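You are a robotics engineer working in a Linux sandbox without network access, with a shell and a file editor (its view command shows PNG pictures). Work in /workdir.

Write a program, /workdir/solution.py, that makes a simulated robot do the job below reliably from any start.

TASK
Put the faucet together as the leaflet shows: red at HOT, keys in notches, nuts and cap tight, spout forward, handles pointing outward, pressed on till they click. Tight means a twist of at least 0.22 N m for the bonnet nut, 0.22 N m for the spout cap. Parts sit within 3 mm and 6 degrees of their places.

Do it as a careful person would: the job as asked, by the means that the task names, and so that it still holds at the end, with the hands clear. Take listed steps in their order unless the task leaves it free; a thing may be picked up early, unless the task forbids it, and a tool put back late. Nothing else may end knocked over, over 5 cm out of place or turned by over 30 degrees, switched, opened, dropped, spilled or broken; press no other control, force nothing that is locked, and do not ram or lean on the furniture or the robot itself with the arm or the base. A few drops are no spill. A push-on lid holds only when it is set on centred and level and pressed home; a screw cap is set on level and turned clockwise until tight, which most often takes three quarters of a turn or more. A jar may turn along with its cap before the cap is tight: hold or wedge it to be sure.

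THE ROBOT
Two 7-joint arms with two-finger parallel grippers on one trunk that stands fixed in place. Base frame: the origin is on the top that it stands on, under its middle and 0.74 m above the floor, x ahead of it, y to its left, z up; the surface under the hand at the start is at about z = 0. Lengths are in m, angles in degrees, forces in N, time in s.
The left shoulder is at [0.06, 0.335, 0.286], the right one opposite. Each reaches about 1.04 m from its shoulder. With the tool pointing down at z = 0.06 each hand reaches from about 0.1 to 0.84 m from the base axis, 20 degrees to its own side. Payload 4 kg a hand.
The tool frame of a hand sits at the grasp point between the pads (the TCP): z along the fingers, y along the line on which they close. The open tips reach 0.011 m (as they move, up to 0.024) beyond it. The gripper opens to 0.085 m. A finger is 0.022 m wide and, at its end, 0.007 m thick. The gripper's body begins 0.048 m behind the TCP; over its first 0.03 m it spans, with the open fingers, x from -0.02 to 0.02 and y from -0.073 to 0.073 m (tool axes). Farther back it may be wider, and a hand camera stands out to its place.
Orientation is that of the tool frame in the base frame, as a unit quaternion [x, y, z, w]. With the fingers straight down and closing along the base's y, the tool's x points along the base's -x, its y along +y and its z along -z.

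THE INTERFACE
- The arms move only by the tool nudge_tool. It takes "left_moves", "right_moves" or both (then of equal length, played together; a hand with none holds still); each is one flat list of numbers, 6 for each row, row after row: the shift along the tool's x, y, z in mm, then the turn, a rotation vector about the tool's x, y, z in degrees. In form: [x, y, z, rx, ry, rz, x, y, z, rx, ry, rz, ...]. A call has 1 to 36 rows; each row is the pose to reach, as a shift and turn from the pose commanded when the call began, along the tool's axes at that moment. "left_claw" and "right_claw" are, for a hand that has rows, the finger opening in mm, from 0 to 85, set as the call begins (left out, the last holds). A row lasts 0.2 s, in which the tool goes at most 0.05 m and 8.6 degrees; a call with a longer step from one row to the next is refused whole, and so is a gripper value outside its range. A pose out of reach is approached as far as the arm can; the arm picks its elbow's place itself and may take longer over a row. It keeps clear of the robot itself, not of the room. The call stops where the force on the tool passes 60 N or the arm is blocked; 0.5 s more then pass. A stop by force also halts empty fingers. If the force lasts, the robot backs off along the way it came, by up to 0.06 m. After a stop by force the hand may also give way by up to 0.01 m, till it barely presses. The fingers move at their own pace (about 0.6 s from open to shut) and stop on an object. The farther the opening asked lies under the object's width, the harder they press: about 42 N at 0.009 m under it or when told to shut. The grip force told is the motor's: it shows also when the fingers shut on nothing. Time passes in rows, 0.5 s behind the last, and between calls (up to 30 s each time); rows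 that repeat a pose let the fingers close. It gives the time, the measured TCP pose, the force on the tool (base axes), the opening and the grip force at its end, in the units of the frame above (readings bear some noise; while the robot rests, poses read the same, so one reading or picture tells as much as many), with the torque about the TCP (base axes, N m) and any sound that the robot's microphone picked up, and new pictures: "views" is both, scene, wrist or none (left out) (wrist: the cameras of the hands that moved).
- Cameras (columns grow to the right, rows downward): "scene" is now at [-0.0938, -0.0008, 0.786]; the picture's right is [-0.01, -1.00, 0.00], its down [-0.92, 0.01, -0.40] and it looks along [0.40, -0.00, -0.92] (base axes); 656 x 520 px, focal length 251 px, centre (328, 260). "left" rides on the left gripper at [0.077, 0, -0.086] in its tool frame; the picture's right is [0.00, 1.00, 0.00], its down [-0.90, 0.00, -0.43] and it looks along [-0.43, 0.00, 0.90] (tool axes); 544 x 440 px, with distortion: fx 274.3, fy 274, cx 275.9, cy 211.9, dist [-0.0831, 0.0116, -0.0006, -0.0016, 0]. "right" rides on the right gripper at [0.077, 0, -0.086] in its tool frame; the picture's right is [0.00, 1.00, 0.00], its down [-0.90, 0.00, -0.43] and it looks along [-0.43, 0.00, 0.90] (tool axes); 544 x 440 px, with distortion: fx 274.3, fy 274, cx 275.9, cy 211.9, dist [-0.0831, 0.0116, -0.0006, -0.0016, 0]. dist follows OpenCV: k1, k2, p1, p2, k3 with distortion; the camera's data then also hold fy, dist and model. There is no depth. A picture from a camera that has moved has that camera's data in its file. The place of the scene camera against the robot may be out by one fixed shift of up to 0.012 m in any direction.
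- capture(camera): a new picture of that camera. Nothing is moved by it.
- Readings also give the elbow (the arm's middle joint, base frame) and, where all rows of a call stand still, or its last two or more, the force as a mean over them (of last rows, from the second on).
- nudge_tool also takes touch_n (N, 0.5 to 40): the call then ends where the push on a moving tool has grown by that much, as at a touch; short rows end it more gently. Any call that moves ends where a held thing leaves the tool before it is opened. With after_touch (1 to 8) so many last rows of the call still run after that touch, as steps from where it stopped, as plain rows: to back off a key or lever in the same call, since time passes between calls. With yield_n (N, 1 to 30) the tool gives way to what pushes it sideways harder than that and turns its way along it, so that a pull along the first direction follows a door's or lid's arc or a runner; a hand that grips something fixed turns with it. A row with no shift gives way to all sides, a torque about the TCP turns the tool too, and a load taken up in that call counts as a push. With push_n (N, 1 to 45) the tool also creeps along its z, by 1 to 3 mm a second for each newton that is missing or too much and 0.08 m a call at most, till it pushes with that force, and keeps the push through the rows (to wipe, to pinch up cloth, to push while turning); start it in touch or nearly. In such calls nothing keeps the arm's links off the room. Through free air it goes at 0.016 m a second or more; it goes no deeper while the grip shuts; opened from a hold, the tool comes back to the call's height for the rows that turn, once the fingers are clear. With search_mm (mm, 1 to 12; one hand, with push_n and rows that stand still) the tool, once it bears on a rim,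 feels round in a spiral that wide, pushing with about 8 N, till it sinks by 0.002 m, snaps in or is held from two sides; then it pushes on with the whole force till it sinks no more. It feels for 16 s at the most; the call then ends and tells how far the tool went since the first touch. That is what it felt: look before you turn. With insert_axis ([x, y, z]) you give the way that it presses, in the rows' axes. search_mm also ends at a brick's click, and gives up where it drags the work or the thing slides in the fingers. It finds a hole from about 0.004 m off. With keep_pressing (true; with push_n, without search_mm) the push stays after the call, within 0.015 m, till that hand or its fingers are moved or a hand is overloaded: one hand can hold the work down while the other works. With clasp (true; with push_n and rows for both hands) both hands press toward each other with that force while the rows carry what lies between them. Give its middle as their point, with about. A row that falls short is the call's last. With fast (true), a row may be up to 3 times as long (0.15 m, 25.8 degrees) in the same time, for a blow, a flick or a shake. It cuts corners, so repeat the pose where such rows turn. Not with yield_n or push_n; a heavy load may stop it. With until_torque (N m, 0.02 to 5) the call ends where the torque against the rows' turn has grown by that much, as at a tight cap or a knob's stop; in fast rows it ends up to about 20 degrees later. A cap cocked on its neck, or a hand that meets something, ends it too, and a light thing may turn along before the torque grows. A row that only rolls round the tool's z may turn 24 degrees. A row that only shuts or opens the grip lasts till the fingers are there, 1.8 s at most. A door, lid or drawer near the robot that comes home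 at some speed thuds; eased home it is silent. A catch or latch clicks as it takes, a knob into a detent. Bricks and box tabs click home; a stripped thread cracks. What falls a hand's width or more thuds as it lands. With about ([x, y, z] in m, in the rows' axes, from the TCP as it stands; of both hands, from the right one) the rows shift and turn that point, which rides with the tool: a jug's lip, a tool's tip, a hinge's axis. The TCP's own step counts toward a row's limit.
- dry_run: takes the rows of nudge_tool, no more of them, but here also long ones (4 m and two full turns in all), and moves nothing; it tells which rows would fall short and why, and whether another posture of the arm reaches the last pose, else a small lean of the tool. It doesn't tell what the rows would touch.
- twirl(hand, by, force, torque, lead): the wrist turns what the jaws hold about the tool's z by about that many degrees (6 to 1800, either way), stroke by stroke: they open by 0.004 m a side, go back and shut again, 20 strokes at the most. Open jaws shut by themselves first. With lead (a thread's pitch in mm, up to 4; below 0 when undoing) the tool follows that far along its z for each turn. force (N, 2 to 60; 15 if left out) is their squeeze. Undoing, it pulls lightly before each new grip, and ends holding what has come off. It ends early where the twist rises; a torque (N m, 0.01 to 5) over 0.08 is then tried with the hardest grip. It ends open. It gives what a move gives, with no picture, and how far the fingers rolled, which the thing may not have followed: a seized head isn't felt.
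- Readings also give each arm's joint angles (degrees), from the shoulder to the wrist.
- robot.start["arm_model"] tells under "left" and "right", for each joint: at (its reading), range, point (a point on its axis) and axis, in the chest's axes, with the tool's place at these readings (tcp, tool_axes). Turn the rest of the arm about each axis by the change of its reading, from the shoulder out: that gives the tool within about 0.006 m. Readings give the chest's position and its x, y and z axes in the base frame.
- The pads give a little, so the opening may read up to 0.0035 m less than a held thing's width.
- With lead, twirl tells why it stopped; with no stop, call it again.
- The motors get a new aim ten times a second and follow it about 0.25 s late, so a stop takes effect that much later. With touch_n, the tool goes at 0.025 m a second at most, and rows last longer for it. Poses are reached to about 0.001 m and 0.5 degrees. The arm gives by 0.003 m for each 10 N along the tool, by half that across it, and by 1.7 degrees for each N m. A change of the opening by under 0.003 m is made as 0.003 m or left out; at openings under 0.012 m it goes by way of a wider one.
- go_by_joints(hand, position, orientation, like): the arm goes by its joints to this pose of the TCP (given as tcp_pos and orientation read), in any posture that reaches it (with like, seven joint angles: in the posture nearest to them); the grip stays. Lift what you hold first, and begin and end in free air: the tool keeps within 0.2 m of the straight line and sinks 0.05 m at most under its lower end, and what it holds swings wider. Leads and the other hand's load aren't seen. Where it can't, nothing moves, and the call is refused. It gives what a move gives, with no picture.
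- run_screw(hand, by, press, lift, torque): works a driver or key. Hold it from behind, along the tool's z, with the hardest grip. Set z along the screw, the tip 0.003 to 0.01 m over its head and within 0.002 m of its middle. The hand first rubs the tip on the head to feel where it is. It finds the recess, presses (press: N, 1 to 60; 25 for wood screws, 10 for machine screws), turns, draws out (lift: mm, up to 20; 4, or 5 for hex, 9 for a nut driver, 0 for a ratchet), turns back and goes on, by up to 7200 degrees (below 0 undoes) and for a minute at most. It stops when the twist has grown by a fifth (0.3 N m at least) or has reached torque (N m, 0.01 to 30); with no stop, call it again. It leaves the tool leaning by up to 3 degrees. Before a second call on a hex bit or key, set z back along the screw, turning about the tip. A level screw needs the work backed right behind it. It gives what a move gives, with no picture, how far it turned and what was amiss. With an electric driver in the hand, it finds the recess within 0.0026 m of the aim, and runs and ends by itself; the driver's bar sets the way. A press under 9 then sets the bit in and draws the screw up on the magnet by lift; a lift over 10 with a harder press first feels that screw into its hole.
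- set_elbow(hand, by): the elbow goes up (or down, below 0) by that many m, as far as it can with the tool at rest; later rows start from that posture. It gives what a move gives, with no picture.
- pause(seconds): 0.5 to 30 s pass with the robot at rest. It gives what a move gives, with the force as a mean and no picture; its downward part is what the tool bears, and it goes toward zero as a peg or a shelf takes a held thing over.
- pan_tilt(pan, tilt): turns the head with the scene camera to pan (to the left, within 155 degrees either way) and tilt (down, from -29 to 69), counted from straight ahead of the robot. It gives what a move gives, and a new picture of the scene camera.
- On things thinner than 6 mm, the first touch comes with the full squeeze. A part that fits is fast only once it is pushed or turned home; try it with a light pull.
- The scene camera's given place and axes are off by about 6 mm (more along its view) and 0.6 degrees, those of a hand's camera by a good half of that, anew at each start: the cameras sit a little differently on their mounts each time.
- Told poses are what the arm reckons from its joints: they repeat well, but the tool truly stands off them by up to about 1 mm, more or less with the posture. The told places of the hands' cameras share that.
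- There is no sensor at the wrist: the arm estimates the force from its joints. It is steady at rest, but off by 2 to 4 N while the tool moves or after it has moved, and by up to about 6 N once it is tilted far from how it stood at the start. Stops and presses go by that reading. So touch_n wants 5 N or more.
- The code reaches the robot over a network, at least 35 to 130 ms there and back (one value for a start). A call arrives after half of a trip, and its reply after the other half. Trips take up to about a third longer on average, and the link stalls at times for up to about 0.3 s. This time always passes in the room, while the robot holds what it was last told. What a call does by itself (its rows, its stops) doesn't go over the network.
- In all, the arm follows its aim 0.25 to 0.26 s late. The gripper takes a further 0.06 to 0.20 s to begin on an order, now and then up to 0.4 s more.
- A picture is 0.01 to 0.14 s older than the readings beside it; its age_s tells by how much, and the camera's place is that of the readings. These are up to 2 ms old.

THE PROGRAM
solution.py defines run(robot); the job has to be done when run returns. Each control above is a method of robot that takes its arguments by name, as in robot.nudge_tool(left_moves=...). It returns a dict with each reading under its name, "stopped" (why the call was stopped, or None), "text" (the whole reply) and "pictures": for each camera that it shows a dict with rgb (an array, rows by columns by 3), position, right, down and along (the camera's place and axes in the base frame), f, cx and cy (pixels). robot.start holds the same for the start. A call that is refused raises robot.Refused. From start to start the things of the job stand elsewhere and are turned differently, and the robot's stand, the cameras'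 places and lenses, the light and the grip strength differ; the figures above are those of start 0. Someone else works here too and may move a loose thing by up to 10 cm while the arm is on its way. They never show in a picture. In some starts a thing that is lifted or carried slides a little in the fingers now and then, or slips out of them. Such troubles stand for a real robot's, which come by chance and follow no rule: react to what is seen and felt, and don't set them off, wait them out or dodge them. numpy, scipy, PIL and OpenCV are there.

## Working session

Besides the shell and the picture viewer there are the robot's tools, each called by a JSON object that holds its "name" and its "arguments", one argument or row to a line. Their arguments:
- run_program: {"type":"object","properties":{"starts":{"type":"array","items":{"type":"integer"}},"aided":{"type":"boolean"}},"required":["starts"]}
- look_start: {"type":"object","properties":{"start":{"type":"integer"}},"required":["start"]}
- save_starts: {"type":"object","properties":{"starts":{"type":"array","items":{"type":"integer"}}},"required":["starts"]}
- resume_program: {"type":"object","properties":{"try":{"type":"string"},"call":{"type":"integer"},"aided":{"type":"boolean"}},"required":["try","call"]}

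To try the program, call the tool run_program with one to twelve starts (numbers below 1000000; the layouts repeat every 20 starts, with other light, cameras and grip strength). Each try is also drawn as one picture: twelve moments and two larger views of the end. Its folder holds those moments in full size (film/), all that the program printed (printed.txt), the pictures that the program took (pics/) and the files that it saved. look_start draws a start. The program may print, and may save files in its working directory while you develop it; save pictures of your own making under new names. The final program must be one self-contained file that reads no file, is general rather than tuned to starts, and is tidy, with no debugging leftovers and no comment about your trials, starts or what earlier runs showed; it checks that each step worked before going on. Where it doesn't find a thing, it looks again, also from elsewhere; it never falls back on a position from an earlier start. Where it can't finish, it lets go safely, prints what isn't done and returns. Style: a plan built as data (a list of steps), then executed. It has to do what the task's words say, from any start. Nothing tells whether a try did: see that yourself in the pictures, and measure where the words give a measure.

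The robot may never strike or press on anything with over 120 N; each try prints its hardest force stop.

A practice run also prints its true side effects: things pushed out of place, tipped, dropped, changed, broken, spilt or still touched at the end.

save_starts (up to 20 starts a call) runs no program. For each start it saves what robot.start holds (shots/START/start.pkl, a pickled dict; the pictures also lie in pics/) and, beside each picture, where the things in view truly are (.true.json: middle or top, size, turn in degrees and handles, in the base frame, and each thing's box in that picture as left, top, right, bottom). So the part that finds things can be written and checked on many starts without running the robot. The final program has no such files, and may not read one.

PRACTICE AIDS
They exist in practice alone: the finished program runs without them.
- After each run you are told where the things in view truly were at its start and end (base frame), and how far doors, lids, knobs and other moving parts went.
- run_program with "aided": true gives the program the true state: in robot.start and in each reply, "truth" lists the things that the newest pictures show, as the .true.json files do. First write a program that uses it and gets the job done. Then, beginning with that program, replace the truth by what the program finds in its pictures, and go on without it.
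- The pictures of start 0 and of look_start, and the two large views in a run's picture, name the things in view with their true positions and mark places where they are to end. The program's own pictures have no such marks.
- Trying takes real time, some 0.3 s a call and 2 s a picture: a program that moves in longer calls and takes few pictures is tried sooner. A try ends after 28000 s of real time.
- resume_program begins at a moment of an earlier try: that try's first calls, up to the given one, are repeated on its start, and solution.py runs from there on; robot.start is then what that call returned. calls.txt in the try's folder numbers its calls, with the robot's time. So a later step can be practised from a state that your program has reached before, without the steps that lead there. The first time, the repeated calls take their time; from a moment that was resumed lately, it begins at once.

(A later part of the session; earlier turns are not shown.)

```bash
cd /workdir; python3 -c "
import json,pickle
for i in range(20):
    s=pickle.load(open(f'shots/{i}/start.pkl','rb'))
    print('---',i, s['left_tcp_pos'], s['right_tcp_pos'], s['head pan, tilt'], s['chest position'], s['pictures']['scene']['position'], s['pictures']['scene']['f'], s['pictures']['scene']['rgb'].shape, s['pictures']['left']['f'],s['pictures']['left']['rgb'].shape)
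    th={}
    for c in ['scene','left','right']:
        for t in json.load(open(f'shots/{i}/pics/000_{c}.true.json'))['things']:
            th[(t['name'],tuple(t['centre']))]=t
    for k,t in sorted(th.items()):
        print('  ',t['name'].ljust(20),t['centre'],t['size'],'yaw',t['yaw'],'tilt',t['tilt'], {a:b for a,b in t.items() if a not in ['name','centre','size','yaw','tilt','foot_top_z','box']})
"
```

```text
--- 0 [0.3937, 0.2368, 0.3217] [0.447, -0.1098, 0.2771] [-0.7, 66.3] [-0.0, -0.0, 0.2857] [-0.0938 -0.0008  0.786 ] 251.0 (520, 656, 3) 274.3 (440, 544, 3)
   bearing ring         [0.17, -0.031, 0.013] [0.042, 0.042, 0.008] yaw 165.0 tilt 0 {}
   blue cartridge       [0.193, 0.121, 0.04] [0.023, 0.02, 0.062] yaw -6.0 tilt 0 {}
   bonnet nut           [0.323, 0.065, 0.021] [0.038, 0.038, 0.024] yaw 90.0 tilt 0 {}
   bonnet nut           [0.377, 0.074, 0.021] [0.038, 0.038, 0.024] yaw -170.0 tilt 0 {}
   cold handle          [0.1, 0.167, 0.013] [0.09, 0.036, 0.034] yaw -92.0 tilt 101 {}
   faucet body          [0.35, -0.26, 0.071] [0.3, 0.12, 0.142] yaw -90.0 tilt 0 {}
   faucet parts board   [0.285, 0.1, 0.031] [0.3, 0.29, 0.061] yaw -90.0 tilt 0 {}
   hot handle           [0.366, 0.14, 0.026] [0.09, 0.036, 0.034] yaw 0.0 tilt 0 {}
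   leaflet              [0.544, 0.08, 0.133] [0.42, 0.193, 0.265] yaw -90.0 tilt 0 {}
   red cartridge        [0.168, -0.235, 0.031] [0.023, 0.02, 0.062] yaw -60.0 tilt 0 {}
   spout                [0.261, 0.301, 0.032] [0.041, 0.218, 0.101] yaw 79.0 tilt 14 {}
   spout cap            [0.262, 0.047, 0.026] [0.04, 0.04, 0.034] yaw -21.0 tilt 0 {}
--- 1 [0.4987, 0.3896, 0.2986] [0.4531, -0.0811, 0.2746] [18.6, 63.5] [0.0001, 0.0001, 0.2859] [-0.0932  0.0225  0.7895] 315.4 (520, 656, 3) 274.3 (440, 544, 3)
   bearing ring         [0.138, -0.067, 0.004] [0.042, 0.042, 0.008] yaw -114.0 tilt 0 {}
   blue cartridge       [0.365, 0.044, 0.04] [0.023, 0.02, 0.062] yaw -34.0 tilt 0 {}
   bonnet nut           [0.373, 0.115, 0.021] [0.038, 0.038, 0.024] yaw 90.0 tilt 0 {}
   bonnet nut           [0.421, 0.05, 0.021] [0.038, 0.038, 0.024] yaw -148.0 tilt 0 {}
   cold handle          [0.248, 0.227, 0.026] [0.09, 0.036, 0.034] yaw -176.0 tilt 0 {}
   diverter valve       [0.29, -0.069, 0.02] [0.015, 0.015, 0.04] yaw 49.0 tilt 0 {}
   faucet body          [0.4, -0.21, 0.071] [0.3, 0.12, 0.142] yaw -90.0 tilt 0 {}
   faucet parts board   [0.335, 0.15, 0.031] [0.3, 0.29, 0.061] yaw -90.0 tilt 0 {}
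   hot handle           [0.416, 0.19, 0.026] [0.09, 0.036, 0.034] yaw 0.0 tilt 0 {}
   leaflet              [0.599, 0.156, 0.133] [0.42, 0.193, 0.265] yaw -91.0 tilt 0 {}
   red cartridge        [0.095, 0.091, 0.031] [0.023, 0.02, 0.062] yaw 138.0 tilt 0 {}
   spout                [0.315, 0.365, 0.016] [0.041, 0.218, 0.101] yaw 180.0 tilt 90 {}
   spout cap            [0.297, 0.115, 0.026] [0.04, 0.04, 0.034] yaw 90.0 tilt 0 {}
--- 2 [0.355, 0.465, 0.3729] [0.376, 0.0168, 0.3575] [13.1, 61.5] [0.0, -0.0001, 0.2857] [-0.0885  0.0167  0.7919] 292.3 (520, 656, 3) 274.3 (440, 544, 3)
   bearing ring         [0.2, -0.036, 0.004] [0.042, 0.042, 0.008] yaw 73.0 tilt 0 {}
   blue cartridge       [0.129, 0.153, 0.031] [0.023, 0.02, 0.062] yaw -141.0 tilt 0 {}
   bonnet nut           [0.365, 0.229, 0.021] [0.038, 0.038, 0.024] yaw 90.0 tilt 0 {}
   bonnet nut           [0.434, 0.242, 0.021] [0.038, 0.038, 0.024] yaw -70.0 tilt 0 {}
   cold handle          [0.297, 0.299, 0.026] [0.09, 0.036, 0.034] yaw -14.0 tilt 0 {}
   diverter valve       [0.252, 0.15, 0.029] [0.015, 0.015, 0.04] yaw -122.0 tilt 0 {}
   faucet body          [0.4, -0.11, 0.071] [0.3, 0.12, 0.142] yaw -90.0 tilt 0 {}
   faucet parts board   [0.327, 0.263, 0.031] [0.3, 0.29, 0.061] yaw -90.0 tilt 0 {}
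   hot handle           [0.408, 0.304, 0.026] [0.09, 0.036, 0.034] yaw 0.0 tilt 0 {}
   leaflet              [0.592, 0.216, 0.133] [0.42, 0.193, 0.265] yaw -90.0 tilt 0 {}
   red cartridge        [0.435, 0.463, 0.031] [0.023, 0.02, 0.062] yaw -40.0 tilt 0 {}
   spout                [0.347, 0.378, 0.059] [0.041, 0.218, 0.101] yaw -90.0 tilt 0 {}
   spout cap            [0.209, 0.202, 0.026] [0.04, 0.04, 0.034] yaw 68.0 tilt 0 {}
--- 3 [0.4336, 0.4533, 0.2752] [0.3756, -0.0172, 0.2966] [14.8, 62.2] [0.0002, 0.0001, 0.2857] [-0.09    0.0185  0.791 ] 260.3 (520, 656, 3) 274.3 (440, 544, 3)
   bearing ring         [0.131, 0.105, 0.004] [0.042, 0.042, 0.008] yaw -32.0 tilt 0 {}
   blue cartridge       [0.426, 0.021, 0.019] [0.023, 0.02, 0.062] yaw 176.0 tilt 71 {}
   bonnet nut           [0.348, 0.145, 0.021] [0.038, 0.038, 0.024] yaw -73.0 tilt 0 {}
   bonnet nut           [0.436, 0.178, 0.021] [0.038, 0.038, 0.024] yaw 56.0 tilt 0 {}
   cold handle          [0.28, 0.24, 0.026] [0.09, 0.036, 0.034] yaw 0.0 tilt 0 {}
   diverter valve       [0.294, 0.136, 0.029] [0.015, 0.015, 0.04] yaw -65.0 tilt 0 {}
   faucet body          [0.4, -0.16, 0.071] [0.3, 0.12, 0.142] yaw -90.0 tilt 0 {}
   faucet parts board   [0.335, 0.2, 0.031] [0.3, 0.29, 0.061] yaw -90.0 tilt 0 {}
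   hot handle           [0.431, 0.252, 0.026] [0.09, 0.036, 0.034] yaw -23.0 tilt 0 {}
   leaflet              [0.594, 0.18, 0.133] [0.42, 0.193, 0.265] yaw -90.0 tilt 0 {}
   red cartridge        [0.222, 0.103, 0.04] [0.023, 0.02, 0.062] yaw 105.0 tilt 0 {}
   spout                [0.34, 0.396, 0.036] [0.041, 0.218, 0.101] yaw 30.0 tilt 11 {}
   spout cap            [0.226, 0.161, 0.026] [0.04, 0.04, 0.034] yaw 102.0 tilt 0 {}
--- 4 [0.3662, 0.4013, 0.3227] [0.375, 0.0316, 0.3361] [5.2, 68.2] [0.0001, -0.0001, 0.2855] [-0.0969  0.0057  0.7839] 254.4 (520, 656, 3) 274.3 (440, 544, 3)
   bearing ring         [0.181, -0.004, 0.012] [0.042, 0.042, 0.008] yaw 83.0 tilt 22 {}
   blue cartridge       [0.275, 0.337, 0.031] [0.023, 0.02, 0.062] yaw -54.0 tilt 0 {}
   bonnet nut           [0.307, 0.129, 0.021] [0.038, 0.038, 0.024] yaw -138.0 tilt 0 {}
   bonnet nut           [0.399, 0.115, 0.021] [0.038, 0.038, 0.024] yaw 90.0 tilt 0 {}
   cold handle          [0.015, 0.14, 0.017] [0.09, 0.036, 0.034] yaw 64.0 tilt 0 {}
   diverter valve       [0.385, 0.343, 0.02] [0.015, 0.015, 0.04] yaw -117.0 tilt 0 {}
   faucet body          [0.35, -0.21, 0.071] [0.3, 0.12, 0.142] yaw -90.0 tilt 0 {}
   faucet parts board   [0.285, 0.15, 0.031] [0.3, 0.29, 0.061] yaw -90.0 tilt 0 {}
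   hot handle           [0.366, 0.19, 0.026] [0.09, 0.036, 0.034] yaw 0.0 tilt 0 {}
   leaflet              [0.544, 0.13, 0.133] [0.42, 0.193, 0.265] yaw -90.0 tilt 0 {}
   red cartridge        [0.355, 0.063, 0.04] [0.023, 0.02, 0.062] yaw 82.0 tilt 0 {}
   spout                [0.306, 0.265, 0.059] [0.041, 0.218, 0.101] yaw -90.0 tilt 0 {}
   spout cap            [0.213, 0.084, 0.026] [0.04, 0.04, 0.034] yaw 19.0 tilt 0 {}
--- 5 [0.4024, 0.2228, 0.3364] [0.3669, -0.0838, 0.3722] [-1.1, 60.9] [0.0001, -0.0001, 0.2858] [-0.0857 -0.0013  0.7927] 253.8 (520, 656, 3) 274.3 (440, 544, 3)
   bearing ring         [0.198, -0.13, 0.004] [0.042, 0.042, 0.008] yaw -132.0 tilt 0 {}
   blue cartridge       [0.25, 0.07, 0.04] [0.023, 0.02, 0.062] yaw 101.0 tilt 0 {}
   bonnet nut           [0.384, 0.05, 0.021] [0.038, 0.038, 0.024] yaw 172.0 tilt 0 {}
   bonnet nut           [0.443, 0.083, 0.021] [0.038, 0.038, 0.024] yaw -178.0 tilt 0 {}
   cold handle          [0.218, 0.18, 0.026] [0.09, 0.036, 0.034] yaw -166.0 tilt 0 {}
   diverter valve       [0.438, 0.013, 0.029] [0.015, 0.015, 0.04] yaw -44.0 tilt 0 {}
   faucet body          [0.4, -0.21, 0.071] [0.3, 0.12, 0.142] yaw -90.0 tilt 0 {}
   faucet parts board   [0.335, 0.15, 0.031] [0.3, 0.29, 0.061] yaw -90.0 tilt 0 {}
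   hot handle           [0.416, 0.19, 0.026] [0.09, 0.036, 0.034] yaw 0.0 tilt 0 {}
   leaflet              [0.594, 0.13, 0.133] [0.42, 0.193, 0.265] yaw -90.0 tilt 0 {}
   red cartridge        [0.058, -0.113, 0.031] [0.023, 0.02, 0.062] yaw 139.0 tilt 0 {}
   spout                [0.356, 0.265, 0.059] [0.041, 0.218, 0.101] yaw -90.0 tilt 0 {}
   spout cap            [0.297, 0.115, 0.026] [0.04, 0.04, 0.034] yaw 90.0 tilt 0 {}
--- 6 [0.4263, 0.4598, 0.3691] [0.3763, -0.0146, 0.3233] [-1.0, 62.1] [-0.0, -0.0001, 0.286] [-0.0875 -0.0013  0.7912] 271.5 (520, 656, 3) 274.3 (440, 544, 3)
   bearing ring         [0.145, 0.096, 0.004] [0.042, 0.042, 0.008] yaw 16.0 tilt 0 {}
   blue cartridge       [0.456, 0.029, 0.04] [0.023, 0.02, 0.062] yaw -179.0 tilt 0 {}
   bonnet nut           [0.361, 0.031, 0.021] [0.038, 0.038, 0.024] yaw 38.0 tilt 0 {}
   bonnet nut           [0.398, 0.096, 0.021] [0.038, 0.038, 0.024] yaw 43.0 tilt 0 {}
   cold handle          [0.389, 0.216, 0.026] [0.09, 0.036, 0.034] yaw -47.0 tilt 0 {}
   diverter valve       [0.344, 0.27, 0.029] [0.015, 0.015, 0.04] yaw 32.0 tilt 0 {}
   faucet body          [0.205, -0.149, 0.071] [0.3, 0.12, 0.142] yaw -135.0 tilt 0 {}
   faucet parts board   [0.398, 0.148, 0.031] [0.3, 0.29, 0.061] yaw -137.0 tilt 0 {}
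   hot handle           [0.483, 0.116, 0.026] [0.09, 0.036, 0.034] yaw -47.0 tilt 0 {}
   leaflet              [0.582, -0.045, 0.133] [0.42, 0.193, 0.265] yaw -135.0 tilt 0 {}
   red cartridge        [0.521, 0.329, 0.031] [0.023, 0.02, 0.062] yaw -127.0 tilt 0 {}
   spout                [0.496, 0.211, 0.059] [0.041, 0.218, 0.101] yaw -137.0 tilt 0 {}
   spout cap            [0.278, 0.098, 0.026] [0.04, 0.04, 0.034] yaw -31.0 tilt 0 {}
--- 7 [0.4309, 0.5102, 0.3544] [0.3749, 0.0333, 0.3439] [21.5, 66.3] [-0.0, 0.0001, 0.2857] [-0.0983  0.0243  0.7861] 340.9 (520, 656, 3) 274.3 (440, 544, 3)
   bearing ring         [0.158, 0.057, 0.004] [0.042, 0.042, 0.008] yaw -92.0 tilt 0 {}
   blue cartridge       [0.274, 0.025, 0.031] [0.023, 0.02, 0.062] yaw -159.0 tilt 0 {}
   bonnet nut           [0.372, 0.188, 0.021] [0.038, 0.038, 0.024] yaw -9.0 tilt 0 {}
   bonnet nut           [0.434, 0.238, 0.021] [0.038, 0.038, 0.024] yaw 33.0 tilt 0 {}
   cold handle          [0.274, 0.292, 0.026] [0.09, 0.036, 0.034] yaw 0.0 tilt 0 {}
   diverter valve       [0.295, -0.023, 0.02] [0.015, 0.015, 0.04] yaw -154.0 tilt 0 {}
   faucet body          [0.4, -0.11, 0.071] [0.3, 0.12, 0.142] yaw -90.0 tilt 0 {}
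   faucet parts board   [0.329, 0.252, 0.031] [0.3, 0.29, 0.061] yaw -90.0 tilt 0 {}
   hot handle           [0.408, 0.306, 0.026] [0.09, 0.036, 0.034] yaw 9.0 tilt 0 {}
   leaflet              [0.594, 0.23, 0.133] [0.42, 0.193, 0.265] yaw -90.0 tilt 0 {}
   red cartridge        [0.082, 0.155, 0.031] [0.023, 0.02, 0.062] yaw 150.0 tilt 0 {}
   spout                [0.331, 0.446, 0.037] [0.041, 0.218, 0.101] yaw -130.0 tilt 17 {}
   spout cap            [0.216, 0.213, 0.026] [0.04, 0.04, 0.034] yaw 65.0 tilt 0 {}
--- 8 [0.3838, 0.4961, 0.361] [0.3718, 0.0567, 0.2891] [30.2, 65.8] [0.0, -0.0001, 0.2859] [-0.102   0.0337  0.7867] 295.0 (520, 656, 3) 274.3 (440, 544, 3)
   bearing ring         [0.184, 0.296, 0.011] [0.042, 0.042, 0.008] yaw -104.0 tilt 19 {}
   blue cartridge       [0.222, 0.073, 0.031] [0.023, 0.02, 0.062] yaw 19.0 tilt 0 {}
   bonnet nut           [0.356, 0.166, 0.021] [0.038, 0.038, 0.024] yaw 34.0 tilt 0 {}
   bonnet nut           [0.435, 0.209, 0.021] [0.038, 0.038, 0.024] yaw 45.0 tilt 0 {}
   cold handle          [0.28, 0.29, 0.026] [0.09, 0.036, 0.034] yaw 0.0 tilt 0 {}
   diverter valve       [0.435, 0.448, 0.02] [0.015, 0.015, 0.04] yaw 15.0 tilt 0 {}
   faucet body          [0.4, -0.11, 0.071] [0.3, 0.12, 0.142] yaw -90.0 tilt 0 {}
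   faucet parts board   [0.335, 0.25, 0.031] [0.3, 0.29, 0.061] yaw -90.0 tilt 0 {}
   hot handle           [0.44, 0.287, 0.026] [0.09, 0.036, 0.034] yaw 0.0 tilt 0 {}
   leaflet              [0.598, 0.208, 0.133] [0.42, 0.193, 0.265] yaw -90.0 tilt 0 {}
   red cartridge        [0.137, 0.166, 0.031] [0.023, 0.02, 0.062] yaw 146.0 tilt 0 {}
   spout                [0.356, 0.365, 0.059] [0.041, 0.218, 0.101] yaw -90.0 tilt 0 {}
   spout cap            [0.235, 0.153, 0.026] [0.04, 0.04, 0.034] yaw 99.0 tilt 0 {}
--- 9 [0.4861, 0.3108, 0.2675] [0.3738, -0.0419, 0.3713] [3.6, 61.9] [0.0002, -0.0001, 0.2858] [-0.0873  0.0046  0.7915] 311.7 (520, 656, 3) 274.3 (440, 544, 3)
   bearing ring         [0.25, 0.126, 0.013] [0.042, 0.042, 0.008] yaw 146.0 tilt 0 {}
   blue cartridge       [0.362, 0.048, 0.04] [0.023, 0.02, 0.062] yaw -140.0 tilt 0 {}
   bonnet nut           [0.339, 0.143, 0.021] [0.038, 0.038, 0.024] yaw 98.0 tilt 0 {}
   bonnet nut           [0.418, 0.119, 0.021] [0.038, 0.038, 0.024] yaw -121.0 tilt 0 {}
   cold handle          [0.263, 0.192, 0.026] [0.09, 0.036, 0.034] yaw 2.0 tilt 0 {}
   diverter valve       [0.125, -0.06, 0.02] [0.015, 0.015, 0.04] yaw -86.0 tilt 0 {}
   faucet body          [0.4, -0.21, 0.071] [0.3, 0.12, 0.142] yaw -90.0 tilt 0 {}
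   faucet parts board   [0.319, 0.154, 0.031] [0.3, 0.29, 0.061] yaw -88.0 tilt 0 {}
   hot handle           [0.399, 0.196, 0.026] [0.09, 0.036, 0.034] yaw 2.0 tilt 0 {}
   leaflet              [0.587, 0.062, 0.133] [0.42, 0.193, 0.265] yaw -88.0 tilt 0 {}
   red cartridge        [0.333, -0.035, 0.012] [0.023, 0.02, 0.062] yaw 2.0 tilt 90 {}
   spout                [0.337, 0.269, 0.059] [0.041, 0.218, 0.101] yaw -88.0 tilt 0 {}
   spout cap            [0.268, 0.054, 0.026] [0.04, 0.04, 0.034] yaw 62.0 tilt 0 {}
--- 10 [0.5095, 0.3667, 0.3127] [0.4446, -0.1168, 0.3226] [9.9, 65.6] [0.0, 0.0001, 0.2856] [-0.0936  0.0116  0.7869] 338.2 (520, 656, 3) 274.3 (440, 544, 3)
   bearing ring         [0.378, -0.014, 0.009] [0.042, 0.042, 0.008] yaw -3.0 tilt 15 {}
   blue cartridge       [0.43, 0.357, 0.031] [0.023, 0.02, 0.062] yaw 171.0 tilt 0 {}
   bonnet nut           [0.385, 0.116, 0.021] [0.038, 0.038, 0.024] yaw 4.0 tilt 0 {}
   bonnet nut           [0.454, 0.068, 0.021] [0.038, 0.038, 0.024] yaw -55.0 tilt 0 {}
   cold handle          [0.291, 0.15, 0.026] [0.09, 0.036, 0.034] yaw -13.0 tilt 0 {}
   diverter valve       [0.176, -0.115, 0.02] [0.015, 0.015, 0.04] yaw 98.0 tilt 0 {}
   faucet body          [0.4, -0.21, 0.071] [0.3, 0.12, 0.142] yaw -90.0 tilt 0 {}
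   faucet parts board   [0.335, 0.15, 0.031] [0.3, 0.29, 0.061] yaw -90.0 tilt 0 {}
   hot handle           [0.416, 0.19, 0.026] [0.09, 0.036, 0.034] yaw 0.0 tilt 0 {}
   leaflet              [0.594, 0.13, 0.133] [0.42, 0.193, 0.265] yaw -90.0 tilt 0 {}
   red cartridge        [0.117, 0.018, 0.031] [0.023, 0.02, 0.062] yaw -100.0 tilt 0 {}
   spout                [0.356, 0.265, 0.059] [0.041, 0.218, 0.101] yaw -90.0 tilt 0 {}
   spout cap            [0.208, 0.124, 0.026] [0.04, 0.04, 0.034] yaw 93.0 tilt 0 {}
--- 11 [0.4996, 0.4328, 0.3584] [0.3751, -0.028, 0.2901] [9.8, 60.2] [-0.0002, 0.0, 0.2858] [-0.0858  0.0128  0.7937] 268.2 (520, 656, 3) 274.3 (440, 544, 3)
   bearing ring         [0.213, 0.084, 0.013] [0.042, 0.042, 0.008] yaw -101.0 tilt 0 {}
   blue cartridge       [0.411, 0.416, 0.031] [0.023, 0.02, 0.062] yaw 12.0 tilt 0 {}
   bonnet nut           [0.373, 0.165, 0.021] [0.038, 0.038, 0.024] yaw 90.0 tilt 0 {}
   bonnet nut           [0.389, 0.084, 0.021] [0.038, 0.038, 0.024] yaw -95.0 tilt 0 {}
   cold handle          [0.237, 0.259, 0.026] [0.09, 0.036, 0.034] yaw -180.0 tilt 0 {}
   diverter valve       [0.475, 0.028, 0.02] [0.015, 0.015, 0.04] yaw -146.0 tilt 0 {}
   faucet body          [0.4, -0.16, 0.071] [0.3, 0.12, 0.142] yaw -90.0 tilt 0 {}
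   faucet parts board   [0.335, 0.2, 0.031] [0.3, 0.29, 0.061] yaw -90.0 tilt 0 {}
   hot handle           [0.387, 0.247, 0.026] [0.09, 0.036, 0.034] yaw 0.0 tilt 0 {}
   leaflet              [0.594, 0.18, 0.133] [0.42, 0.193, 0.265] yaw -90.0 tilt 0 {}
   red cartridge        [0.309, 0.242, 0.04] [0.023, 0.02, 0.062] yaw 155.0 tilt 0 {}
   spout                [0.356, 0.315, 0.059] [0.041, 0.218, 0.101] yaw -90.0 tilt 0 {}
   spout cap            [0.242, 0.166, 0.026] [0.04, 0.04, 0.034] yaw 57.0 tilt 0 {}
--- 12 [0.4869, 0.3946, 0.3406] [0.3742, -0.0452, 0.3176] [-9.4, 68.8] [-0.0, -0.0002, 0.2856] [-0.0985 -0.0103  0.7833] 259.1 (520, 656, 3) 274.3 (440, 544, 3)
   bearing ring         [0.256, -0.127, 0.004] [0.042, 0.042, 0.008] yaw 132.0 tilt 0 {}
   blue cartridge       [0.462, 0.021, 0.04] [0.023, 0.02, 0.062] yaw -52.0 tilt 0 {}
   bonnet nut           [0.326, 0.171, 0.021] [0.038, 0.038, 0.024] yaw 65.0 tilt 0 {}
   bonnet nut           [0.448, 0.083, 0.021] [0.038, 0.038, 0.024] yaw 41.0 tilt 0 {}
   cold handle          [0.197, 0.224, 0.026] [0.09, 0.036, 0.034] yaw -63.0 tilt 0 {}
   faucet body          [0.4, -0.21, 0.071] [0.3, 0.12, 0.142] yaw -90.0 tilt 0 {}
   faucet parts board   [0.335, 0.15, 0.031] [0.3, 0.29, 0.061] yaw -90.0 tilt 0 {}
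   hot handle           [0.416, 0.19, 0.026] [0.09, 0.036, 0.034] yaw 0.0 tilt 0 {}
   leaflet              [0.594, 0.13, 0.133] [0.42, 0.193, 0.265] yaw -90.0 tilt 0 {}
   red cartridge        [0.301, 0.072, 0.04] [0.023, 0.02, 0.062] yaw 120.0 tilt 0 {}
   spout                [0.356, 0.265, 0.059] [0.041, 0.218, 0.101] yaw -90.0 tilt 0 {}
   spout cap            [0.233, 0.105, 0.026] [0.04, 0.04, 0.034] yaw -105.0 tilt 0 {}
--- 13 [0.503, 0.5292, 0.3028] [0.3753, 0.0197, 0.2716] [32.7, 50.6] [-0.0, -0.0001, 0.2857] [-0.0861  0.0475  0.8073] 294.7 (520, 656, 3) 274.3 (440, 544, 3)
   bearing ring         [0.461, 0.57, 0.009] [0.042, 0.042, 0.008] yaw -164.0 tilt 14 {}
   blue cartridge       [0.322, 0.252, 0.031] [0.023, 0.02, 0.062] yaw 12.0 tilt 0 {}
   bonnet nut           [0.544, 0.292, 0.021] [0.038, 0.038, 0.024] yaw 160.0 tilt 0 {}
   bonnet nut           [0.557, 0.383, 0.021] [0.038, 0.038, 0.024] yaw 45.0 tilt 0 {}
   cold handle          [0.545, 0.502, 0.026] [0.09, 0.036, 0.034] yaw -45.0 tilt 0 {}
   diverter valve       [0.267, 0.545, 0.02] [0.015, 0.015, 0.04] yaw 118.0 tilt 0 {}
   faucet body          [0.347, 0.134, 0.071] [0.3, 0.12, 0.142] yaw -135.0 tilt 0 {}
   faucet parts board   [0.555, 0.435, 0.031] [0.3, 0.29, 0.061] yaw -135.0 tilt 0 {}
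   hot handle           [0.641, 0.406, 0.026] [0.09, 0.036, 0.034] yaw -45.0 tilt 0 {}
   leaflet              [0.737, 0.249, 0.133] [0.42, 0.193, 0.265] yaw -135.0 tilt 0 {}
   red cartridge        [0.64, 0.582, 0.031] [0.023, 0.02, 0.062] yaw 103.0 tilt 0 {}
   spout                [0.652, 0.501, 0.059] [0.041, 0.218, 0.101] yaw -135.0 tilt 0 {}
   spout cap            [0.504, 0.437, 0.026] [0.04, 0.04, 0.034] yaw 45.0 tilt 0 {}
--- 14 [0.3984, 0.229, 0.2888] [0.4419, -0.1274, 0.3164] [0.6, 65.0] [0.0001, 0.0, 0.2857] [-0.0917  0.0008  0.7876] 334.6 (520, 656, 3) 274.3 (440, 544, 3)
   bearing ring         [0.131, 0.125, 0.011] [0.042, 0.042, 0.008] yaw -81.0 tilt 20 {}
   blue cartridge       [0.28, 0.315, 0.031] [0.023, 0.02, 0.062] yaw -160.0 tilt 0 {}
   bonnet nut           [0.319, 0.095, 0.021] [0.038, 0.038, 0.024] yaw 88.0 tilt 0 {}
   bonnet nut           [0.395, 0.093, 0.021] [0.038, 0.038, 0.024] yaw 88.0 tilt 0 {}
   cold handle          [0.105, 0.2, 0.013] [0.09, 0.036, 0.034] yaw -27.0 tilt 24 {}
   diverter valve       [0.125, -0.112, 0.02] [0.015, 0.015, 0.04] yaw 58.0 tilt 0 {}
   faucet body          [0.35, -0.21, 0.071] [0.3, 0.12, 0.142] yaw -90.0 tilt 0 {}
   faucet parts board   [0.282, 0.132, 0.031] [0.3, 0.29, 0.061] yaw -92.0 tilt 0 {}
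   hot handle           [0.364, 0.169, 0.026] [0.09, 0.036, 0.034] yaw -2.0 tilt 0 {}
   leaflet              [0.544, 0.13, 0.133] [0.42, 0.193, 0.265] yaw -90.0 tilt 0 {}
   red cartridge        [0.213, -0.001, 0.04] [0.023, 0.02, 0.062] yaw -93.0 tilt 0 {}
   spout                [0.307, 0.246, 0.059] [0.041, 0.218, 0.101] yaw -92.0 tilt 0 {}
   spout cap            [0.24, 0.115, 0.026] [0.04, 0.04, 0.034] yaw 65.0 tilt 0 {}
--- 15 [0.5149, 0.3582, 0.2891] [0.4343, -0.151, 0.3213] [1.8, 61.4] [-0.0001, -0.0002, 0.2858] [-0.0865  0.0023  0.7921] 263.0 (520, 656, 3) 274.3 (440, 544, 3)
   bearing ring         [0.335, 0.34, 0.004] [0.042, 0.042, 0.008] yaw 103.0 tilt 0 {}
   blue cartridge       [0.243, 0.03, 0.04] [0.023, 0.02, 0.062] yaw -72.0 tilt 0 {}
   bonnet nut           [0.358, 0.056, 0.021] [0.038, 0.038, 0.024] yaw -54.0 tilt 0 {}
   bonnet nut           [0.424, 0.04, 0.021] [0.038, 0.038, 0.024] yaw 96.0 tilt 0 {}
   cold handle          [0.28, 0.14, 0.026] [0.09, 0.036, 0.034] yaw 0.0 tilt 0 {}
   diverter valve       [0.413, 0.302, 0.02] [0.015, 0.015, 0.04] yaw -176.0 tilt 0 {}
   faucet body          [0.4, -0.26, 0.071] [0.3, 0.12, 0.142] yaw -90.0 tilt 0 {}
   faucet parts board   [0.335, 0.1, 0.031] [0.3, 0.29, 0.061] yaw -90.0 tilt 0 {}
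   hot handle           [0.416, 0.14, 0.026] [0.09, 0.036, 0.034] yaw 0.0 tilt 0 {}
   leaflet              [0.6, 0.063, 0.133] [0.42, 0.193, 0.265] yaw -90.0 tilt 0 {}
   red cartridge        [0.17, -0.198, 0.031] [0.023, 0.02, 0.062] yaw 153.0 tilt 0 {}
   spout                [0.356, 0.215, 0.059] [0.041, 0.218, 0.101] yaw -90.0 tilt 0 {}
   spout cap            [0.297, 0.065, 0.026] [0.04, 0.04, 0.034] yaw 90.0 tilt 0 {}
--- 16 [0.449, 0.573, 0.2932] [0.3712, 0.0592, 0.2427] [31.7, 58.8] [-0.0001, 0.0002, 0.2857] [-0.0942  0.0406  0.7956] 291.5 (520, 656, 3) 274.3 (440, 544, 3)
   bearing ring         [0.65, 0.561, 0.004] [0.042, 0.042, 0.008] yaw 18.0 tilt 0 {}
   blue cartridge       [0.517, 0.253, 0.04] [0.023, 0.02, 0.062] yaw -6.0 tilt 0 {}
   bonnet nut           [0.448, 0.268, 0.021] [0.038, 0.038, 0.024] yaw 49.0 tilt 0 {}
   bonnet nut           [0.611, 0.259, 0.021] [0.038, 0.038, 0.024] yaw 45.0 tilt 0 {}
   cold handle          [0.519, 0.479, 0.026] [0.09, 0.036, 0.034] yaw -35.0 tilt 0 {}
   diverter valve       [0.583, 0.392, 0.029] [0.015, 0.015, 0.04] yaw 75.0 tilt 0 {}
   faucet body          [0.346, 0.064, 0.071] [0.3, 0.12, 0.142] yaw -135.0 tilt 0 {}
   faucet parts board   [0.555, 0.364, 0.031] [0.3, 0.29, 0.061] yaw -135.0 tilt 0 {}
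   hot handle           [0.641, 0.335, 0.026] [0.09, 0.036, 0.034] yaw -45.0 tilt 0 {}
   leaflet              [0.728, 0.164, 0.133] [0.42, 0.193, 0.265] yaw -134.0 tilt 0 {}
   red cartridge        [0.227, 0.474, 0.031] [0.023, 0.02, 0.062] yaw 19.0 tilt 0 {}
   spout                [0.651, 0.43, 0.059] [0.041, 0.218, 0.101] yaw -135.0 tilt 0 {}
   spout cap            [0.484, 0.339, 0.026] [0.04, 0.04, 0.034] yaw 134.0 tilt 0 {}
--- 17 [0.5379, 0.3091, 0.2671] [0.4401, -0.1333, 0.3297] [-4.3, 64.6] [0.0, -0.0001, 0.2858] [-0.0913 -0.0052  0.7881] 247.3 (520, 656, 3) 274.3 (440, 544, 3)
   bearing ring         [0.249, -0.124, 0.004] [0.042, 0.042, 0.008] yaw -38.0 tilt 0 {}
   blue cartridge       [0.349, -0.069, 0.031] [0.023, 0.02, 0.062] yaw -49.0 tilt 0 {}
   bonnet nut           [0.334, -0.001, 0.021] [0.038, 0.038, 0.024] yaw -61.0 tilt 0 {}
   bonnet nut           [0.411, -0.02, 0.021] [0.038, 0.038, 0.024] yaw 58.0 tilt 0 {}
   cold handle          [0.28, 0.14, 0.026] [0.09, 0.036, 0.034] yaw 0.0 tilt 0 {}
   diverter valve       [0.195, -0.012, 0.029] [0.015, 0.015, 0.04] yaw -144.0 tilt 0 {}
   faucet body          [0.4, -0.26, 0.071] [0.3, 0.12, 0.142] yaw -90.0 tilt 0 {}
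   faucet parts board   [0.335, 0.1, 0.031] [0.3, 0.29, 0.061] yaw -90.0 tilt 0 {}
   hot handle           [0.416, 0.14, 0.026] [0.09, 0.036, 0.034] yaw 0.0 tilt 0 {}
   leaflet              [0.601, 0.128, 0.133] [0.42, 0.193, 0.265] yaw -90.0 tilt 0 {}
   red cartridge        [0.115, 0.098, 0.031] [0.023, 0.02, 0.062] yaw 134.0 tilt 0 {}
   spout                [0.356, 0.215, 0.059] [0.041, 0.218, 0.101] yaw -90.0 tilt 0 {}
   spout cap            [0.225, 0.08, 0.026] [0.04, 0.04, 0.034] yaw 20.0 tilt 0 {}
--- 18 [0.4953, 0.3553, 0.3731] [0.4539, -0.0745, 0.3422] [10.0, 65.4] [0.0, 0.0001, 0.2857] [-0.0934  0.0117  0.7871] 280.2 (520, 656, 3) 274.3 (440, 544, 3)
   bearing ring         [0.137, -0.022, 0.004] [0.042, 0.042, 0.008] yaw 173.0 tilt 0 {}
   blue cartridge       [0.17, -0.13, 0.031] [0.023, 0.02, 0.062] yaw 157.0 tilt 0 {}
   bonnet nut           [0.388, 0.088, 0.021] [0.038, 0.038, 0.024] yaw -103.0 tilt 0 {}
   bonnet nut           [0.456, 0.082, 0.021] [0.038, 0.038, 0.024] yaw 138.0 tilt 0 {}
   cold handle          [0.28, 0.19, 0.026] [0.09, 0.036, 0.034] yaw 0.0 tilt 0 {}
   diverter valve       [0.328, 0.049, 0.029] [0.015, 0.015, 0.04] yaw -155.0 tilt 0 {}
   faucet body          [0.4, -0.21, 0.071] [0.3, 0.12, 0.142] yaw -90.0 tilt 0 {}
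   faucet parts board   [0.335, 0.15, 0.031] [0.3, 0.29, 0.061] yaw -90.0 tilt 0 {}
   hot handle           [0.416, 0.19, 0.026] [0.09, 0.036, 0.034] yaw 0.0 tilt 0 {}
   leaflet              [0.596, 0.138, 0.133] [0.42, 0.193, 0.265] yaw -89.0 tilt 0 {}
   red cartridge        [0.288, 0.059, 0.04] [0.023, 0.02, 0.062] yaw 78.0 tilt 0 {}
   spout                [0.366, 0.342, 0.036] [0.041, 0.218, 0.101] yaw -27.0 tilt 11 {}
   spout cap            [0.265, 0.129, 0.026] [0.04, 0.04, 0.034] yaw -65.0 tilt 0 {}
--- 19 [0.4093, 0.5094, 0.3585] [0.376, 0.0072, 0.3219] [12.2, 55.5] [0.0, 0.0002, 0.2859] [-0.0802  0.0173  0.8001] 284.4 (520, 656, 3) 274.3 (440, 544, 3)
   bearing ring         [0.221, 0.232, 0.004] [0.042, 0.042, 0.008] yaw -31.0 tilt 0 {}
   blue cartridge       [0.285, 0.362, 0.031] [0.023, 0.02, 0.062] yaw -114.0 tilt 0 {}
   bonnet nut           [0.508, 0.166, 0.021] [0.038, 0.038, 0.024] yaw 140.0 tilt 0 {}
   bonnet nut           [0.54, 0.117, 0.021] [0.038, 0.038, 0.024] yaw 45.0 tilt 0 {}
   cold handle          [0.411, 0.361, 0.026] [0.09, 0.036, 0.034] yaw 13.0 tilt 0 {}
   diverter valve       [0.495, 0.29, 0.029] [0.015, 0.015, 0.04] yaw 11.0 tilt 0 {}
   faucet body          [0.276, -0.078, 0.071] [0.3, 0.12, 0.142] yaw -135.0 tilt 0 {}
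   faucet parts board   [0.484, 0.223, 0.031] [0.3, 0.29, 0.061] yaw -135.0 tilt 0 {}
   hot handle           [0.57, 0.194, 0.026] [0.09, 0.036, 0.034] yaw -45.0 tilt 0 {}
   leaflet              [0.652, 0.019, 0.133] [0.42, 0.193, 0.265] yaw -135.0 tilt 0 {}
   red cartridge        [0.624, 0.336, 0.031] [0.023, 0.02, 0.062] yaw 160.0 tilt 0 {}
   spout                [0.581, 0.289, 0.059] [0.041, 0.218, 0.101] yaw -135.0 tilt 0 {}
   spout cap            [0.454, 0.228, 0.026] [0.04, 0.04, 0.034] yaw 98.0 tilt 0 {}
```

```bash
cd /workdir; python3 -c "
import cv2, numpy as np
for k in range(0,20,4):
    ims=[cv2.imread(f'shots/{i}/pics/000_scene.png') for i in range(k,k+4)]
    cv2.imwrite(f'/tmp/m{k}.png', np.vstack([np.hstack(ims[:2]),np.hstack(ims[2:])]))
"
```

```text
(no output)
```

View /tmp/m4.png

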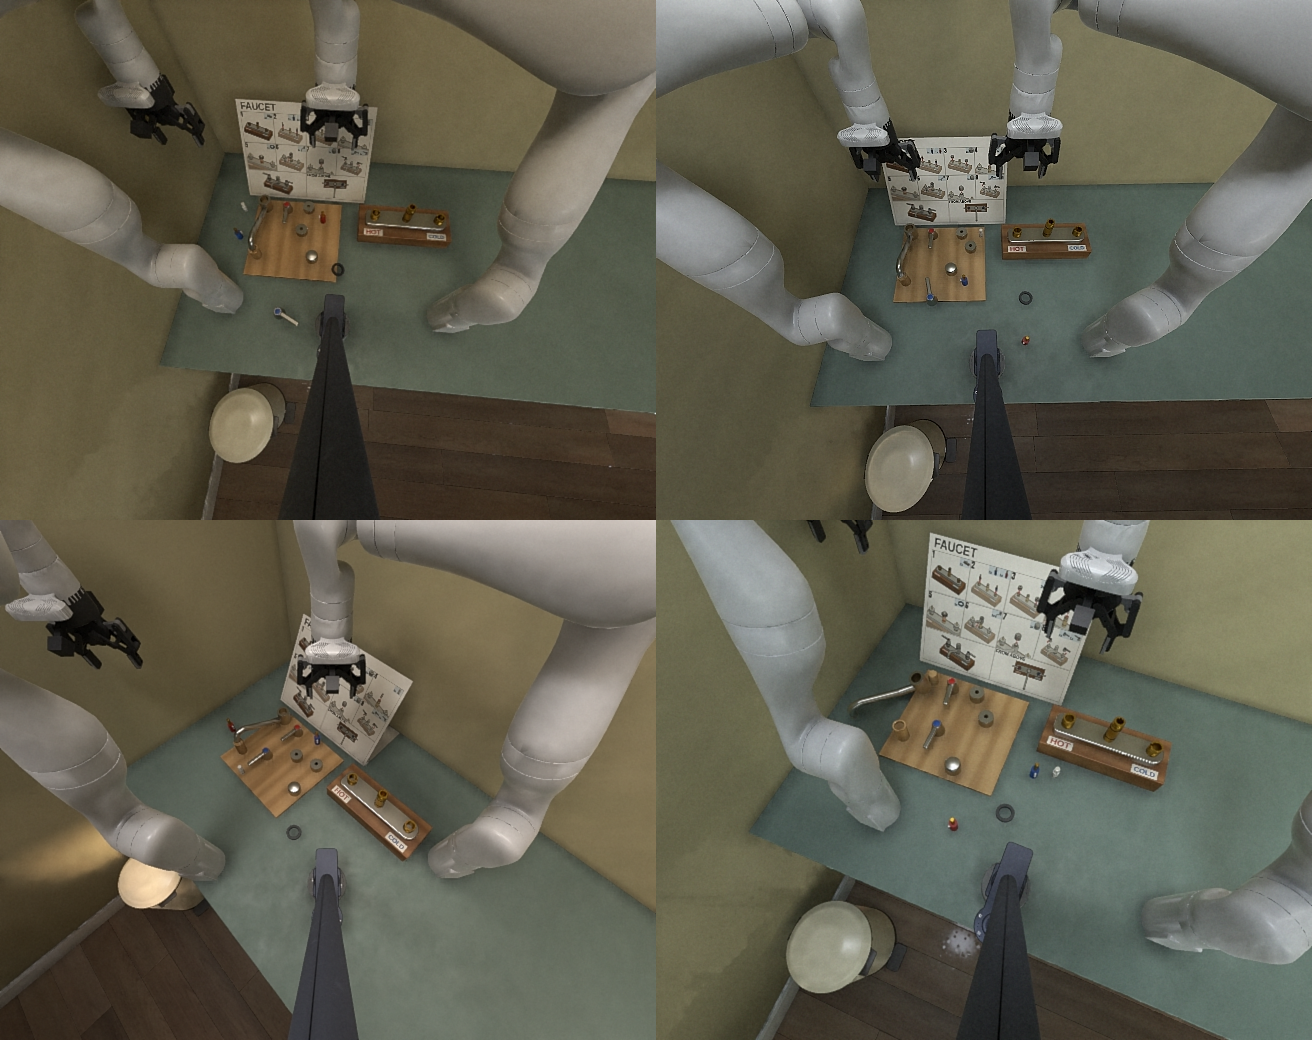

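View /tmp/m12.png

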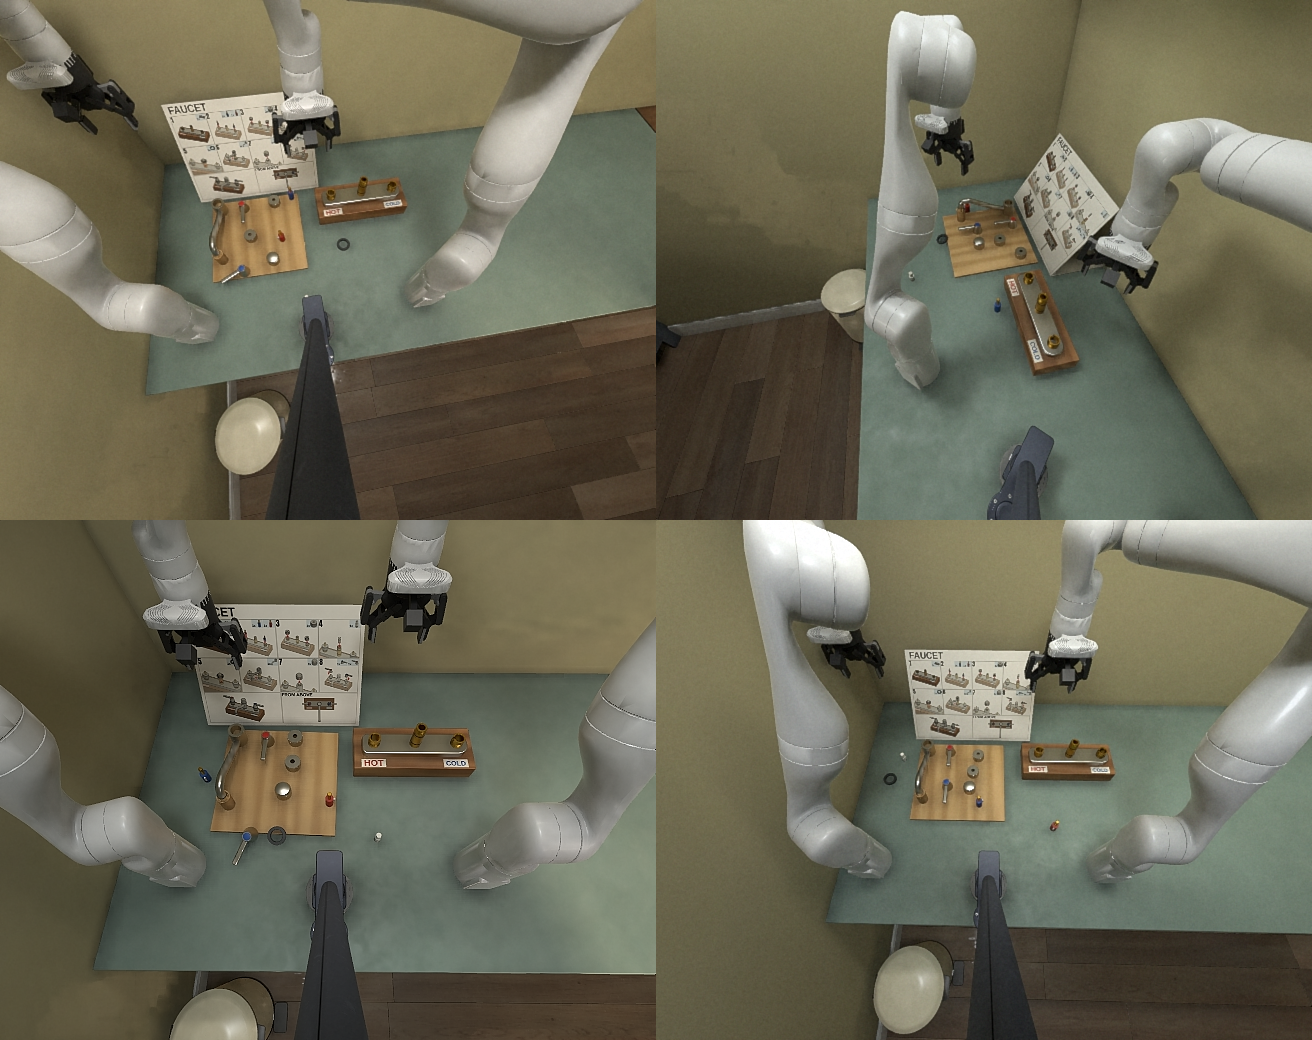

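```bash
mkdir -p /workdir/dev; cd /workdir; cat > dev/base.py <<'EOF'
import numpy as np, cv2, pickle, json
from scipy.spatial.transform import Rotation as Rot
CAM_P=np.array([0.077,0,-0.086])
a=np.arctan2(0.43,0.903)
CAM_R=np.array([[0,1,0],[-np.cos(a),0,-np.sin(a)],[-np.sin(a),0,np.cos(a)]]).T
def down(yaw=0.,pitch=0.):
    return Rot.from_euler('z',yaw,degrees=True).as_matrix()@Rot.from_euler('y',-pitch,degrees=True).as_matrix()@np.diag([-1.,1,-1])
class Bot:
    def __init__(s,robot):
        s.r=robot; s.last=robot.start; s.n=0
    def pose(s,h):
        return np.array(s.last[h+'_tcp_pos']),Rot.from_quat(s.last[h+'_orientation']).as_matrix()
    def rows(s,h,p,R,step=0.04,astep=8):
        p0,R0=s.pose(h)
        d=R0.T@(np.array(p)-p0); w=Rot.from_matrix(R0.T@R).as_rotvec(degrees=True)
        n=int(max(1,np.ceil(np.linalg.norm(d)/step),np.ceil(np.linalg.norm(w)/astep)))
        return [list(d*1000*k/n)+list(w*k/n) for k in range(1,n+1)]
    def move(s,h,p,R,claw=None,step=0.04,astep=8,**kw):
        rows=s.rows(h,p,R,step,astep)
        if claw is not None: kw[h+'_claw']=claw
        kw[h+'_moves']=[float(v) for r in rows[:36] for v in r]
        s.last=s.r.nudge_tool(**kw)
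        if len(rows)>36 and not s.last['stopped']: return s.move(h,p,R,None,step,astep)
        pe,Re=s.pose(h)
        print('move',h,np.round(p,4),'err mm',np.round((pe-p)*1000,1),'deg',round(np.degrees(Rot.from_matrix(Re.T@R).magnitude()),2),s.last['stopped'],s.last[h+'_joint angles'],'t',s.last['time_s'])
        return s.last
    def look(s,h,target,dist,yaw,pitch,name=None,vshift=0):
        R=down(yaw,pitch)
        al=R@CAM_R@np.array([0,vshift,1]); al/=np.linalg.norm(al)
        c=np.array(target)-al*dist
        s.move(h,c-R@CAM_P,R)
        return s.snap(h,name)
    def snap(s,h,name=None):
        r=s.r.capture(camera=h); p=r['pictures'][h]
        if name: cv2.imwrite(name+'.png',p['rgb'][:,:,::-1])
        return p
EOF
cat dev/base.py > solution.py; cat >> solution.py <<'EOF'
def run(robot):
    b=Bot(robot)
    print(robot.start['truth'])
    L=np.array([0.594,0.13,0.133]); up=np.array([0.59,0,0.81]); 
    b.move('right',[0.35,-0.3,0.3],down())
    b.look('left',L,0.36,0,28,'leaf_all',vshift=-0.25)
    for i,v in enumerate([0.08,-0.0,-0.09]):
        for j,y in enumerate([0.15,0.05,-0.05,-0.15]):
            b.look('left',L+up*v+[0,y,0],0.15,0,22 if i<2 else 10,f'leaf_{i}{j}',vshift=-0.2)
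    b.move('left',[0.35,0.3,0.3],down())
    for j,y in enumerate([-0.11,-0.21,-0.31]):
        b.look('right',[0.41,y,0.09],0.13,0,0,f'body_{j}',vshift=-0.25)
        b.look('right',[0.41,y,0.09],0.2,0,-15,f'bodyb_{j}',vshift=-0.2)
EOF
```

```text
(no output)
```

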